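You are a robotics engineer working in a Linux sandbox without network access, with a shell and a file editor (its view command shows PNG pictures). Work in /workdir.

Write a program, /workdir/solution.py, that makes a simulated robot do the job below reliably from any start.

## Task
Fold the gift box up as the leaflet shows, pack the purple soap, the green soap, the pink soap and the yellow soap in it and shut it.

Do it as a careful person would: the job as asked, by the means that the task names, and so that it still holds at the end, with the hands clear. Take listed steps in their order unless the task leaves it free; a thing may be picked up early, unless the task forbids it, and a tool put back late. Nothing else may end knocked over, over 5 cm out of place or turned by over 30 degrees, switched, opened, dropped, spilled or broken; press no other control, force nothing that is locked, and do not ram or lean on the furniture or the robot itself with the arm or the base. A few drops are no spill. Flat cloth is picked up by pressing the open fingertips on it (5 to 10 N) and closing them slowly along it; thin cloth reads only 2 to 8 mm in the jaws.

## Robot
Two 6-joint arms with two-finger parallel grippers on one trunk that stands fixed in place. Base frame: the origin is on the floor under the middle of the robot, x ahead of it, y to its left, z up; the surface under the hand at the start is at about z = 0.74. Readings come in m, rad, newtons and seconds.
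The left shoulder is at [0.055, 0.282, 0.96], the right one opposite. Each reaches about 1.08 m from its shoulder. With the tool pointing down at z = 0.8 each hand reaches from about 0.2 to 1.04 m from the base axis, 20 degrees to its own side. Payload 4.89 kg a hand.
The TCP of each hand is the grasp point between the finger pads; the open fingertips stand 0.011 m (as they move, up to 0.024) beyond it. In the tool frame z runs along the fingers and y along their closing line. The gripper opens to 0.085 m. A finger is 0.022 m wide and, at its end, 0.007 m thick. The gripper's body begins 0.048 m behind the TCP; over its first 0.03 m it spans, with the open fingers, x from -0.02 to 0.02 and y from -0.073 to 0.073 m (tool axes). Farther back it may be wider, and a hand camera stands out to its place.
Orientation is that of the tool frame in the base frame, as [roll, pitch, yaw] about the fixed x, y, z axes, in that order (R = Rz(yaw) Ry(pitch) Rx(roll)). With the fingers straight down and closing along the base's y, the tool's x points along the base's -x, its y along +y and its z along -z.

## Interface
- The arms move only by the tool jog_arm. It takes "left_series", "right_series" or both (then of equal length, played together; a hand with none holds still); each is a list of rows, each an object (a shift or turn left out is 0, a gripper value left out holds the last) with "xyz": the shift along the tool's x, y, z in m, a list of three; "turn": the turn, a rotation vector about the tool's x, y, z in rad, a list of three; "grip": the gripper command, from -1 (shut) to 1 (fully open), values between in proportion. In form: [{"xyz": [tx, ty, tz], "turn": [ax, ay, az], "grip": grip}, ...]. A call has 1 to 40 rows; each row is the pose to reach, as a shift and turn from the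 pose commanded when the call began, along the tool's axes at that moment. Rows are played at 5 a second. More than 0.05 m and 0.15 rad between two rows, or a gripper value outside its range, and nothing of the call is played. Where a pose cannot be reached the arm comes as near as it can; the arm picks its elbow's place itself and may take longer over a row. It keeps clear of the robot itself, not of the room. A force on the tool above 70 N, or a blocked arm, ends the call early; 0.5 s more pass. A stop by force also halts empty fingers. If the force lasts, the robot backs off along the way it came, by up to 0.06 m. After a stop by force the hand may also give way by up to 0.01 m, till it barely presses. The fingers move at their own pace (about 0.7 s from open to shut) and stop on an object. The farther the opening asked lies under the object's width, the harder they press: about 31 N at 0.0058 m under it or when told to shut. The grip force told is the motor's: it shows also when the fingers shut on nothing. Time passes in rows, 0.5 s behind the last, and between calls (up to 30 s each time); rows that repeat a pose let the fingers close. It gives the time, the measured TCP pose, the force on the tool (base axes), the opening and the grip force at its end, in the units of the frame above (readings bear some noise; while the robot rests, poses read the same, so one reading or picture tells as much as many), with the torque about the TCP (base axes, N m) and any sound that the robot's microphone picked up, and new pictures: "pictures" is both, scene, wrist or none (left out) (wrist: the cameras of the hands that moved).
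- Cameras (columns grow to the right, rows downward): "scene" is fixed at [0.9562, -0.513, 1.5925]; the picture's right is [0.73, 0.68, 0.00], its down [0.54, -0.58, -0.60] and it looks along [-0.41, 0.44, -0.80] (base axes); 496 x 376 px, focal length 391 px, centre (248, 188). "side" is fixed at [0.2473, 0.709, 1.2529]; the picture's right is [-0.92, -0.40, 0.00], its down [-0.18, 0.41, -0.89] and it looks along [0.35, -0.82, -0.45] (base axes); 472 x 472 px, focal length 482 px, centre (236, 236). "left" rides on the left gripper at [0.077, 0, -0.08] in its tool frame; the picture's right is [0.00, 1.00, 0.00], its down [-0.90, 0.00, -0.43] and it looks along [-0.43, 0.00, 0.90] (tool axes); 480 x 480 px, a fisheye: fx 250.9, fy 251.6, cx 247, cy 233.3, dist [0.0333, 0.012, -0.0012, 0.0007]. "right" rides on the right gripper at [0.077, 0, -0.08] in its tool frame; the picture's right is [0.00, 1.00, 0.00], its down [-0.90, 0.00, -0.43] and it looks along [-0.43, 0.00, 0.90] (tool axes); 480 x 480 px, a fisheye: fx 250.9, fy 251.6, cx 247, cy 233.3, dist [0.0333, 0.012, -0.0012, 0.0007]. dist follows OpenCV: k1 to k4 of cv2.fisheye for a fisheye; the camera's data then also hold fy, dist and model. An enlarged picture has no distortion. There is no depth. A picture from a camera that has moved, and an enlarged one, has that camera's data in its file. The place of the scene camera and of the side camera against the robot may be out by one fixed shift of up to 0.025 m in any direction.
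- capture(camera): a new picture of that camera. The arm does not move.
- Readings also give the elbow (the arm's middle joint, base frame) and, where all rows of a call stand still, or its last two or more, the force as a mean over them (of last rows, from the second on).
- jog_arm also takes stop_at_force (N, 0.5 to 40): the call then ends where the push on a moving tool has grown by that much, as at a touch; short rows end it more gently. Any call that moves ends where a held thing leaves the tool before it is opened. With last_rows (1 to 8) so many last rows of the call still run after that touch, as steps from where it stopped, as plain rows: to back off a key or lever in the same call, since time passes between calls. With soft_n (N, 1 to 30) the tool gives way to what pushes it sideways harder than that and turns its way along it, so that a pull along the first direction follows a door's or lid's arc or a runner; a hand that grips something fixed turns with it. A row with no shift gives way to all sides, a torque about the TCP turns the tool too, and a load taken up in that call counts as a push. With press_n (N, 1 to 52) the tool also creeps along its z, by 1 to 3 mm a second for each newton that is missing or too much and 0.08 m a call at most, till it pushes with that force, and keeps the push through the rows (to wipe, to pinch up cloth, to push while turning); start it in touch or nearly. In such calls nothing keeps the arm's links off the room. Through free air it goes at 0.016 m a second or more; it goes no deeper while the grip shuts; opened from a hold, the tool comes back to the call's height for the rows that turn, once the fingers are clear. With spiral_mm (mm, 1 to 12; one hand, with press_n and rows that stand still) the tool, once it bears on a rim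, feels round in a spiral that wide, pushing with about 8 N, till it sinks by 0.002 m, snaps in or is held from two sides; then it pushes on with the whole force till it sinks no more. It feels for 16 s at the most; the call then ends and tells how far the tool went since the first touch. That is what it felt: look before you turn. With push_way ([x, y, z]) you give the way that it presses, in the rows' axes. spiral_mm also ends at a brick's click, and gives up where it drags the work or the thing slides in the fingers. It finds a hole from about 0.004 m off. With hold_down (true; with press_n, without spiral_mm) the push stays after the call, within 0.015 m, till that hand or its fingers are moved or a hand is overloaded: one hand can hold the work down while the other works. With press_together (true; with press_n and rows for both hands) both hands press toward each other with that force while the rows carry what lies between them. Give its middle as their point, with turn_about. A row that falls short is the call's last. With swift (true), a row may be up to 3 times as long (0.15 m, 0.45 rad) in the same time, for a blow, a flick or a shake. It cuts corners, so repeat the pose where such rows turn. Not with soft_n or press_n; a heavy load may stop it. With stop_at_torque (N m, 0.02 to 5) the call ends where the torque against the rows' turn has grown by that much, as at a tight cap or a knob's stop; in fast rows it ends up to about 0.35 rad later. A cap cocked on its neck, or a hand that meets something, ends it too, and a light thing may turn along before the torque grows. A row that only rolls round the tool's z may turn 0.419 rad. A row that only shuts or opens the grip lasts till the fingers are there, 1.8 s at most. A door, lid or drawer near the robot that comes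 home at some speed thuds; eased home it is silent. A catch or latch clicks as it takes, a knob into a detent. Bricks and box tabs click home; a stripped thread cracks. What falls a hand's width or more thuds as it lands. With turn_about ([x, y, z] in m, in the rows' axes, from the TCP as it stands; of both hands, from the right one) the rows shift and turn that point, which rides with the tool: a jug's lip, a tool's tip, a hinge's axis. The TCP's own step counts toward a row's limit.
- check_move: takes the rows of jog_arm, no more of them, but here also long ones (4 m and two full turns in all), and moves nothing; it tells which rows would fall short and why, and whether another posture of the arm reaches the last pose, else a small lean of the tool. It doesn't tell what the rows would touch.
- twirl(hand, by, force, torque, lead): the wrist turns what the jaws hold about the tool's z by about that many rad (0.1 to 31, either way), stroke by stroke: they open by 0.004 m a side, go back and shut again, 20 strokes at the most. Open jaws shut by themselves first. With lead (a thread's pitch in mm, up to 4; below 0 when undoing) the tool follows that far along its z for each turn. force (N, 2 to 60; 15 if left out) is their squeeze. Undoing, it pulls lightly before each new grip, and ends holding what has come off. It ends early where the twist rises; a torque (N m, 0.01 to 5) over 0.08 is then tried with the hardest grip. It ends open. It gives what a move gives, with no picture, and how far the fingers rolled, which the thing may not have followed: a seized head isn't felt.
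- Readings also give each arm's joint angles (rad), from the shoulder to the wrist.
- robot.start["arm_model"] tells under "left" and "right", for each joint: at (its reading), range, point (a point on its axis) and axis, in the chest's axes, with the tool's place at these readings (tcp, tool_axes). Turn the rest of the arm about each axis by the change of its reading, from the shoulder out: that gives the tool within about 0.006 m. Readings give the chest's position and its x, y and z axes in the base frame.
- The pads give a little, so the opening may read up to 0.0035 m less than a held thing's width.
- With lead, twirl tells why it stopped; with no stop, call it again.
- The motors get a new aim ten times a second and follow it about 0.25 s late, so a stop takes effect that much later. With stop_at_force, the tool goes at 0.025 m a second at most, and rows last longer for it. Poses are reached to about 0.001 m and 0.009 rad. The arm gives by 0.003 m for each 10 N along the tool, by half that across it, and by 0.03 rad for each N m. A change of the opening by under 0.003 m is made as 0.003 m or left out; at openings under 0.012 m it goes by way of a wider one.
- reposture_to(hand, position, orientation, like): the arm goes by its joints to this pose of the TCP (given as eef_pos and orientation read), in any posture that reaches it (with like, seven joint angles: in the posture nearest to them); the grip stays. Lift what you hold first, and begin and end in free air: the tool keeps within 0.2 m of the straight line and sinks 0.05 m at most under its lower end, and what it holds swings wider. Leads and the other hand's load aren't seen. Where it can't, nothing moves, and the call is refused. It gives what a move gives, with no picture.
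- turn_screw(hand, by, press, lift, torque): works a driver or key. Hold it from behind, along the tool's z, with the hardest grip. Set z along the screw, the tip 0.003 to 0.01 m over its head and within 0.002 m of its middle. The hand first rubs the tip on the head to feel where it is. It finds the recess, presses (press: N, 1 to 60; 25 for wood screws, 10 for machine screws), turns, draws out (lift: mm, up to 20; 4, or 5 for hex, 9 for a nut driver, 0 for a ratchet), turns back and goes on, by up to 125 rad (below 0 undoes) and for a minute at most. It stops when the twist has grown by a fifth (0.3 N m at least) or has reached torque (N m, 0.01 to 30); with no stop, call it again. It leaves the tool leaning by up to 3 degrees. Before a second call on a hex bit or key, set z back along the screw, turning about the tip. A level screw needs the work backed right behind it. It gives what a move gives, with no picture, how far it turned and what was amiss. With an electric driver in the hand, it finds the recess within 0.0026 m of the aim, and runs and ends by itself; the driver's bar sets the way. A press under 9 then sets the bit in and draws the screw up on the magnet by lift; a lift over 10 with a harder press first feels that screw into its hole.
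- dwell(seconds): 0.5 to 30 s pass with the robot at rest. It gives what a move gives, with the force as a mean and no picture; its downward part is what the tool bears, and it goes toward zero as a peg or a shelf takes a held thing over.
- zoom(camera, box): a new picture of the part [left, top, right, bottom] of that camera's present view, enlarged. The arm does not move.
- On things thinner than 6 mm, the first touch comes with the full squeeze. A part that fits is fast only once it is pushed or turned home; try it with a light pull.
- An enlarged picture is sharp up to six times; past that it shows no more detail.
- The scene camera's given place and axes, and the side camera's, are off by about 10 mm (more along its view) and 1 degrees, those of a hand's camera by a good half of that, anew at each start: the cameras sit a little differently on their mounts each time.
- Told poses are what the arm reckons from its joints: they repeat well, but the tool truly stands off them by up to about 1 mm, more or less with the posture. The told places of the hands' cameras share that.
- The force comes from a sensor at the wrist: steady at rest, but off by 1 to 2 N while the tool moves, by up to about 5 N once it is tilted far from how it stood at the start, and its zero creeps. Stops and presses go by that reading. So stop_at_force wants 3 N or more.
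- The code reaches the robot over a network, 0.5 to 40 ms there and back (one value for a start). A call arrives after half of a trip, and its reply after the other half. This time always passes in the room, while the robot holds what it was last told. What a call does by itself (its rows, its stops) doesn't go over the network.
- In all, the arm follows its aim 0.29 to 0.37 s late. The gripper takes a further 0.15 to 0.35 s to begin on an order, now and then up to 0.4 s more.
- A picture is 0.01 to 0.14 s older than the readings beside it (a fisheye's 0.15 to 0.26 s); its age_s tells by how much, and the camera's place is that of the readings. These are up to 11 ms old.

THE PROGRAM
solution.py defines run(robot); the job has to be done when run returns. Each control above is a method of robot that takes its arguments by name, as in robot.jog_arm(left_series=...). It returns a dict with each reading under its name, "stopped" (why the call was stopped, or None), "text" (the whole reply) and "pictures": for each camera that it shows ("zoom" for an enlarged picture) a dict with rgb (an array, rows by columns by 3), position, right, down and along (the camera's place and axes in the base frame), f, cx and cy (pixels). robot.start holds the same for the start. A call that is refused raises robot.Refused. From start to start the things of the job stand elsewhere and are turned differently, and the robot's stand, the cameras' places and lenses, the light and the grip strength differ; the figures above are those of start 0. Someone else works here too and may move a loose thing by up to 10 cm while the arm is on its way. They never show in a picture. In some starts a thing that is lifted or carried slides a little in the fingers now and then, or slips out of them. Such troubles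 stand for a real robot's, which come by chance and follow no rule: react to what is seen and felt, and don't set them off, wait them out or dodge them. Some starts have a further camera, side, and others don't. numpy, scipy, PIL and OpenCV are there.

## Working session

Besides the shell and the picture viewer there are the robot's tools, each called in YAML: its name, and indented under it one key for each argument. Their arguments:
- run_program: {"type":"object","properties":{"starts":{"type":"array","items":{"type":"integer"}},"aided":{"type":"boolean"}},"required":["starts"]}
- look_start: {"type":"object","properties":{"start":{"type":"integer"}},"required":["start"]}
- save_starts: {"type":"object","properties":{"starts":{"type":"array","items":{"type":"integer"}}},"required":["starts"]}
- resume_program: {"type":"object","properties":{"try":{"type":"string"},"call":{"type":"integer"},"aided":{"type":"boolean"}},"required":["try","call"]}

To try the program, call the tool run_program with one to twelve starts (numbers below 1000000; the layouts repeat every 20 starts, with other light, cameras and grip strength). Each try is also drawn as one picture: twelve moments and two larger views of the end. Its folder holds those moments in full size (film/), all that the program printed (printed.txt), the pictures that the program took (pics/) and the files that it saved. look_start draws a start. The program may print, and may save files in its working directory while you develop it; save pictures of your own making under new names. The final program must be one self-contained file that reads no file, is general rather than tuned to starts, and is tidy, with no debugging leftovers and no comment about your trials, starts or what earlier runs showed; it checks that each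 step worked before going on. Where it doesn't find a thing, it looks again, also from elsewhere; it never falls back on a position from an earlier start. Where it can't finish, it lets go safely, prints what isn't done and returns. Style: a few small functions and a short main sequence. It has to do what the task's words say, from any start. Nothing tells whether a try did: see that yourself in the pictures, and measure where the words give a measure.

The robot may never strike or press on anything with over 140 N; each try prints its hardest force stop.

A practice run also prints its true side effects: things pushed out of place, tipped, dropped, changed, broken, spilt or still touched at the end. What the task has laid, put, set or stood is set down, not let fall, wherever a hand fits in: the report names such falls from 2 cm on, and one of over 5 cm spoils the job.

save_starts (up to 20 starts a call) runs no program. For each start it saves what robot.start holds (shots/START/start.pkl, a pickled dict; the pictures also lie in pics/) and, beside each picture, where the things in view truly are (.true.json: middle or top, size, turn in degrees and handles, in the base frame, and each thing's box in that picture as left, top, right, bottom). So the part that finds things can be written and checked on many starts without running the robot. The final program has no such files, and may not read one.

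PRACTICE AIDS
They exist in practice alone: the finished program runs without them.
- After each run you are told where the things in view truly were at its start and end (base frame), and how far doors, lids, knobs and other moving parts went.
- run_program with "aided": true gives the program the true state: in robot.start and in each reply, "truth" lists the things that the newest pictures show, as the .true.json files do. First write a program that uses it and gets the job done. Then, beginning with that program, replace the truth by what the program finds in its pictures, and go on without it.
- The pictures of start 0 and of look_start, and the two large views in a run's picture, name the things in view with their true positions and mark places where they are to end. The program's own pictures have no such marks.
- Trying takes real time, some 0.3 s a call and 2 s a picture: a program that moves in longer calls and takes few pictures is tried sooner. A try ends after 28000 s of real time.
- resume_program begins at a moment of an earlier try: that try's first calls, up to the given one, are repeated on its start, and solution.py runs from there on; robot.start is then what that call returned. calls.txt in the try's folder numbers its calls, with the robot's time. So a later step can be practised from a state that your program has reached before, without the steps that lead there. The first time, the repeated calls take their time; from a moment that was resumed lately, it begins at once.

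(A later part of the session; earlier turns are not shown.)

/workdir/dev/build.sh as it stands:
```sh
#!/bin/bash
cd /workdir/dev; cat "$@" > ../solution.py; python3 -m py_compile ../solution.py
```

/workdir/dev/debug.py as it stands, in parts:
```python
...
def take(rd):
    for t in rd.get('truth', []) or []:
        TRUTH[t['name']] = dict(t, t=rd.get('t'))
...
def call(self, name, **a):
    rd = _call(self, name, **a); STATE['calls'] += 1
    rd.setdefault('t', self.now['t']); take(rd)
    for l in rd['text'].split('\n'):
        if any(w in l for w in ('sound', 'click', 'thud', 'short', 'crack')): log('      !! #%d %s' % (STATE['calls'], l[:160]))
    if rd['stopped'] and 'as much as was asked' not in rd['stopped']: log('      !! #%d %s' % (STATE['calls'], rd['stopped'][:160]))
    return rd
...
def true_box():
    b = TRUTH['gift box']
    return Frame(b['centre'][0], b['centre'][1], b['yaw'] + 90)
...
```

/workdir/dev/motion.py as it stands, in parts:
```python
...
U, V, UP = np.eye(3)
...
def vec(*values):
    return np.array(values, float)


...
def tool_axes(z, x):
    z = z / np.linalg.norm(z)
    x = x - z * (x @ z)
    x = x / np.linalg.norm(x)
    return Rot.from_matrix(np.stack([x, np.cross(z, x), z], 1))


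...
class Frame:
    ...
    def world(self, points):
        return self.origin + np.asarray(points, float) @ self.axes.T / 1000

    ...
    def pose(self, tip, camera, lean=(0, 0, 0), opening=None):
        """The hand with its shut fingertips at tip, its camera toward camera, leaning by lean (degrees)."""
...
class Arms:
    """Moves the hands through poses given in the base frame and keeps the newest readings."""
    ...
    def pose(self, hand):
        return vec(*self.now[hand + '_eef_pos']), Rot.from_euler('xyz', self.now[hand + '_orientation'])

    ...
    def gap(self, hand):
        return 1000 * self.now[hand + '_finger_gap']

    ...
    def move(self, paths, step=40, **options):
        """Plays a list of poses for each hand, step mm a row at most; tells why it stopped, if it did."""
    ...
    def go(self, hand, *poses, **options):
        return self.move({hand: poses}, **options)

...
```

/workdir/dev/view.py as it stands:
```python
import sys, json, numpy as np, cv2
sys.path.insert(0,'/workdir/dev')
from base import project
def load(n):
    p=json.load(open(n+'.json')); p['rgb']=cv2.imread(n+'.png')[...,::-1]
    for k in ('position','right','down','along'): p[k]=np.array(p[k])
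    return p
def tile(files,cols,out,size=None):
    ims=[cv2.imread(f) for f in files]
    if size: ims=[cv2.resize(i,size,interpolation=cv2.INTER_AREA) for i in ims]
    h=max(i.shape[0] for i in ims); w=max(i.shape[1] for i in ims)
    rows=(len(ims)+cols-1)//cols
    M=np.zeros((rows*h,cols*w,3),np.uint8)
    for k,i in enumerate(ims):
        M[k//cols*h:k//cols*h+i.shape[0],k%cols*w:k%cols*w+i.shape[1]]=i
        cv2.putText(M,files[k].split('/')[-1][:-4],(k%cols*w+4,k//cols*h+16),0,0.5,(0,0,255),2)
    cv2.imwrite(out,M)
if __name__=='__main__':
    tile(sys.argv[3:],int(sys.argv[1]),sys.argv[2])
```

View /workdir/dev/ortho.png

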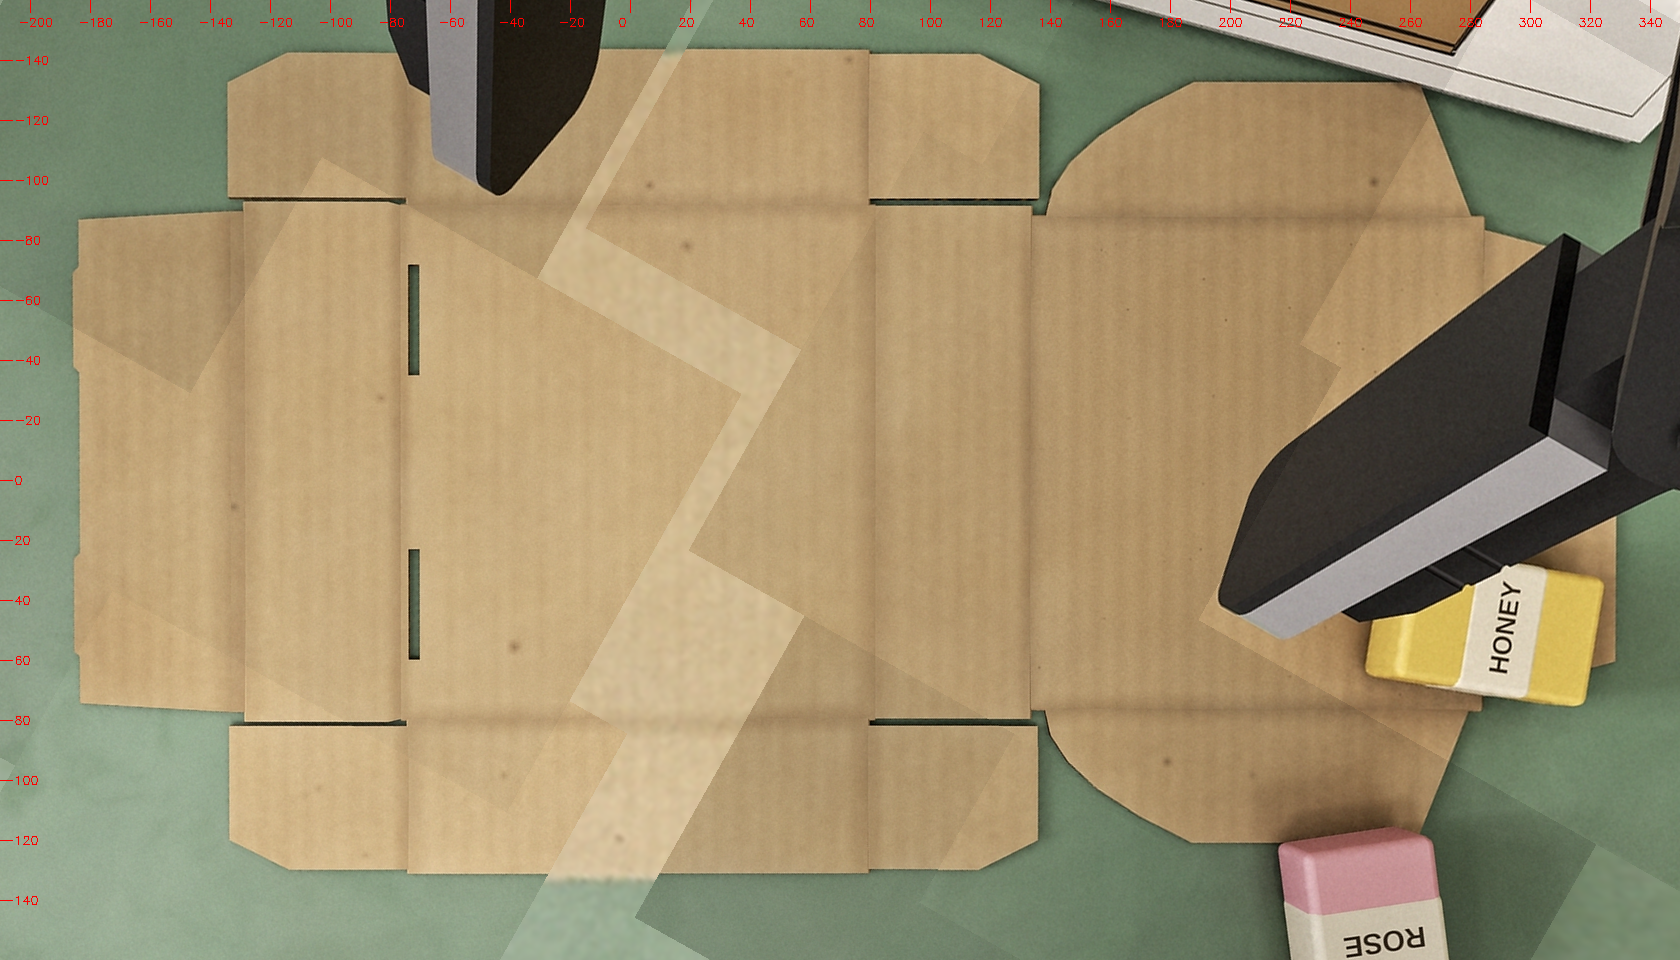

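```bash
cd /workdir && python3 -c "
import sys; sys.path.insert(0,'dev')
from view import tile
tile([f'shots/{s}/pics/000_left.png' for s in range(20)],5,'dev/t.png',(340,340))"
```

```text
(no output)
```

View /workdir/dev/t.png

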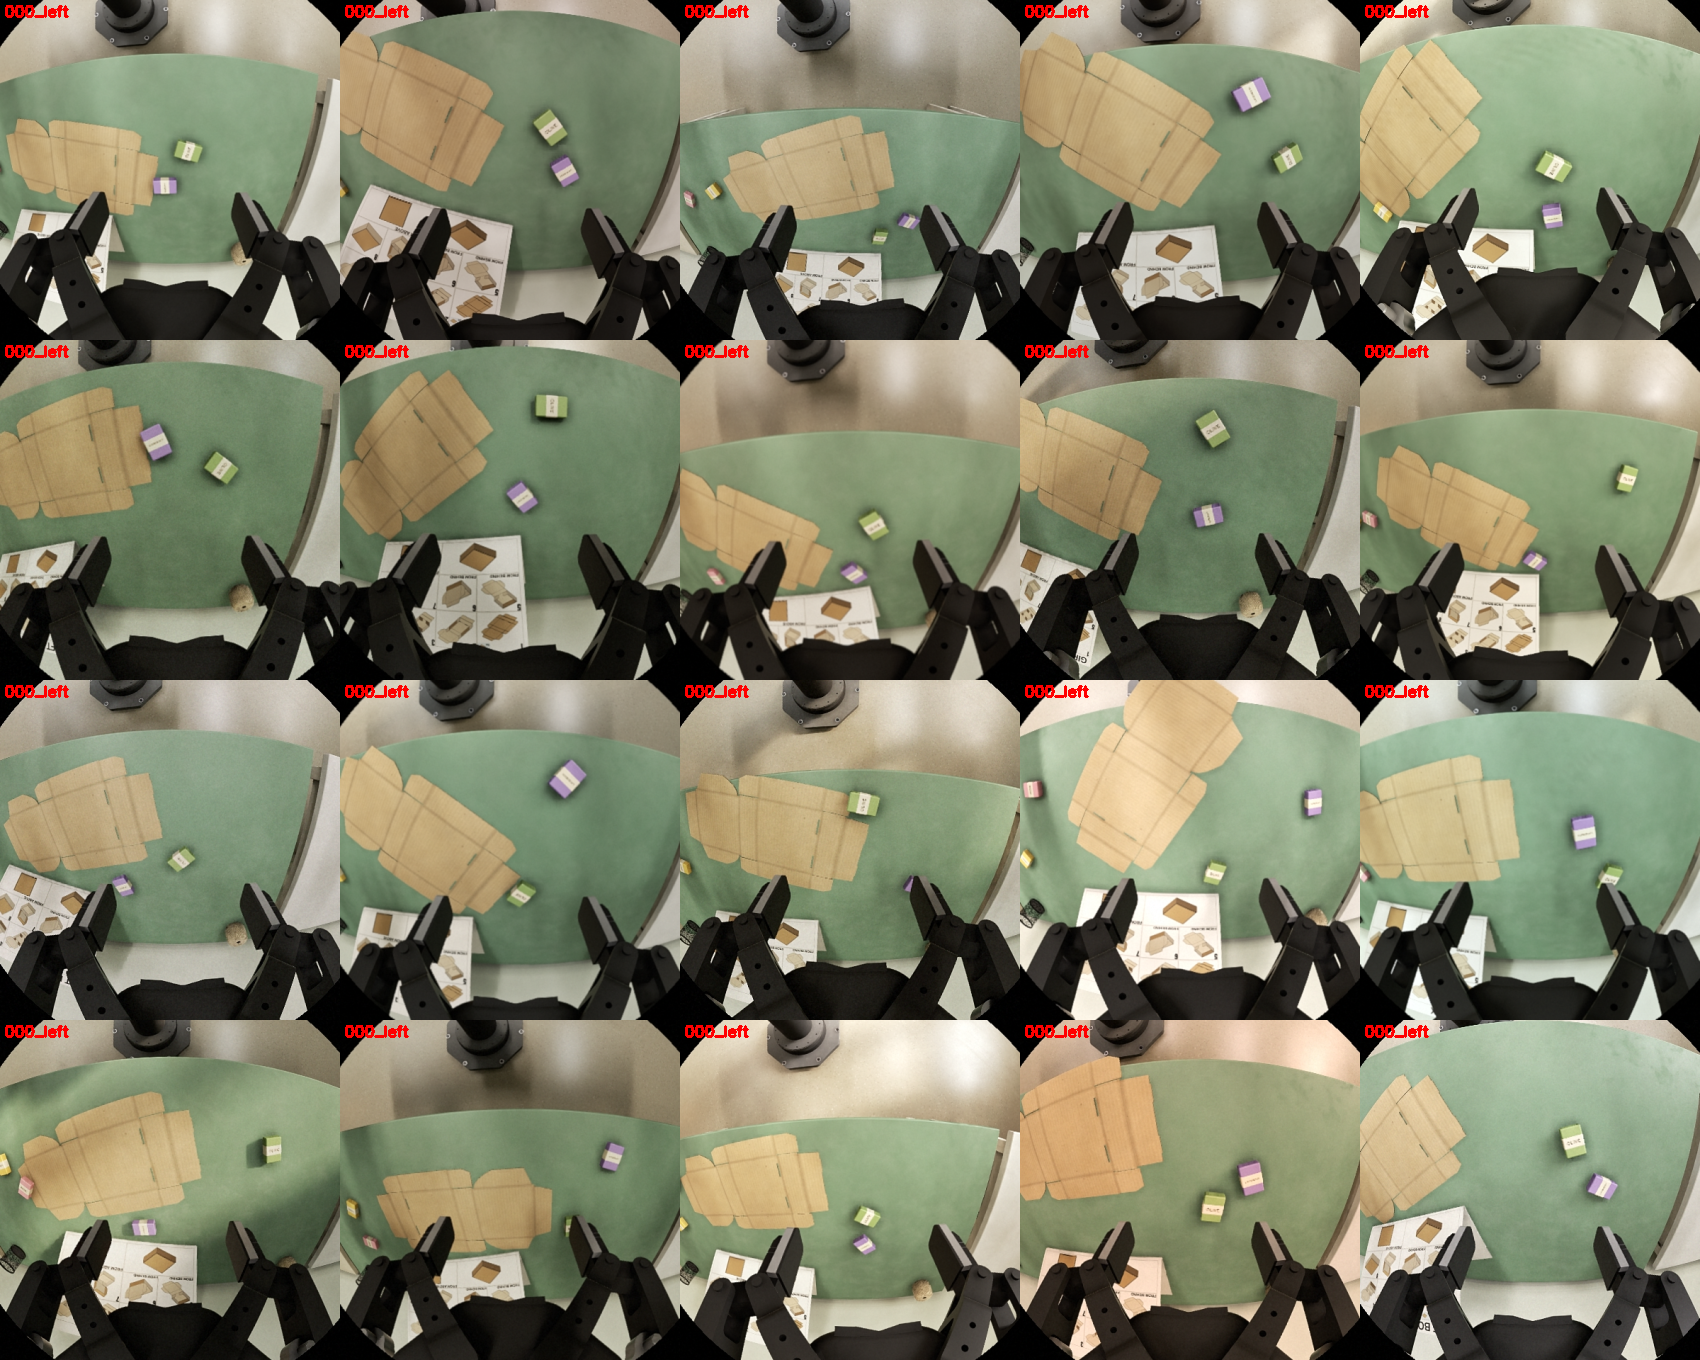

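```bash
cd /workdir && cat > dev/e18.py <<'EOF'

import pickle
def run(robot):
    arms = Arms(robot); take(robot.start)
    data = []
    def snap(tag, hand):
        rd = arms.call('capture', camera=hand)
        data.append(dict(tag=tag, hand=hand, pic=rd['pictures'][hand], pos=arms.pose(hand)[0], rot=arms.pose(hand)[1].as_matrix(), truth=rd['truth'], gap=arms.gap(hand)))
    sides = {'left': 1, 'right': -1}
    for k, (x, y, z, camera) in enumerate(((0.58, 0.22, 1.08, (-1, 0)), (0.72, 0.22, 1.06, (0, 1)), (0.62, 0.22, 1.02, (0, -1)))):
        mid = lambda s: [(vec(0.66, 0.22 * s, 1.05), tool_axes(-UP, vec(-1, 0, 0)), 0)] if k == 2 else []
        arms.move({h: mid(s) + [(vec(x, y * s, z), tool_axes(-UP, vec(camera[0], camera[1] * s, 0)), 0)] for h, s in sides.items()})
        for h in sides: snap('survey%d' % k, h)
    box = true_box()
    def down(x, y, z, cx, cy): return vec(x, y, z), tool_axes(-UP, vec(cx, cy, 0)), 0
    arms.move({h: [down(0.56, 0.35 * s, 1.0, -1, 0)] for h, s in sides.items()})
    soaps = {tuple(t['centre'][:2]) for d in data for t in d['truth'] if t['name'] == 'soap'}
    for h, s in sides.items():
        p = box.world(vec(0, 40, 0))
        arms.go(h, down(p[0], p[1], 0.90, -1, 0)); snap('close', h)
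        arms.go(h, down(p[0] - 0.02, p[1] + 0.05 * s, 0.88, 0, s)); snap('close', h)
        for x, y in sorted(soaps):
            if (y - p[1]) * s > 0:
                arms.go(h, down(x - 0.02, y, 0.89, -1, 0)[:2] + (80,)); snap('soap', h)
        arms.go(h, down(0.56, 0.35 * s, 1.0, -1, 0))
    pickle.dump(data, open('data.pkl', 'wb'))
EOF
dev/build.sh motion.py debug.py e18.py
```

```text
(no output)
```

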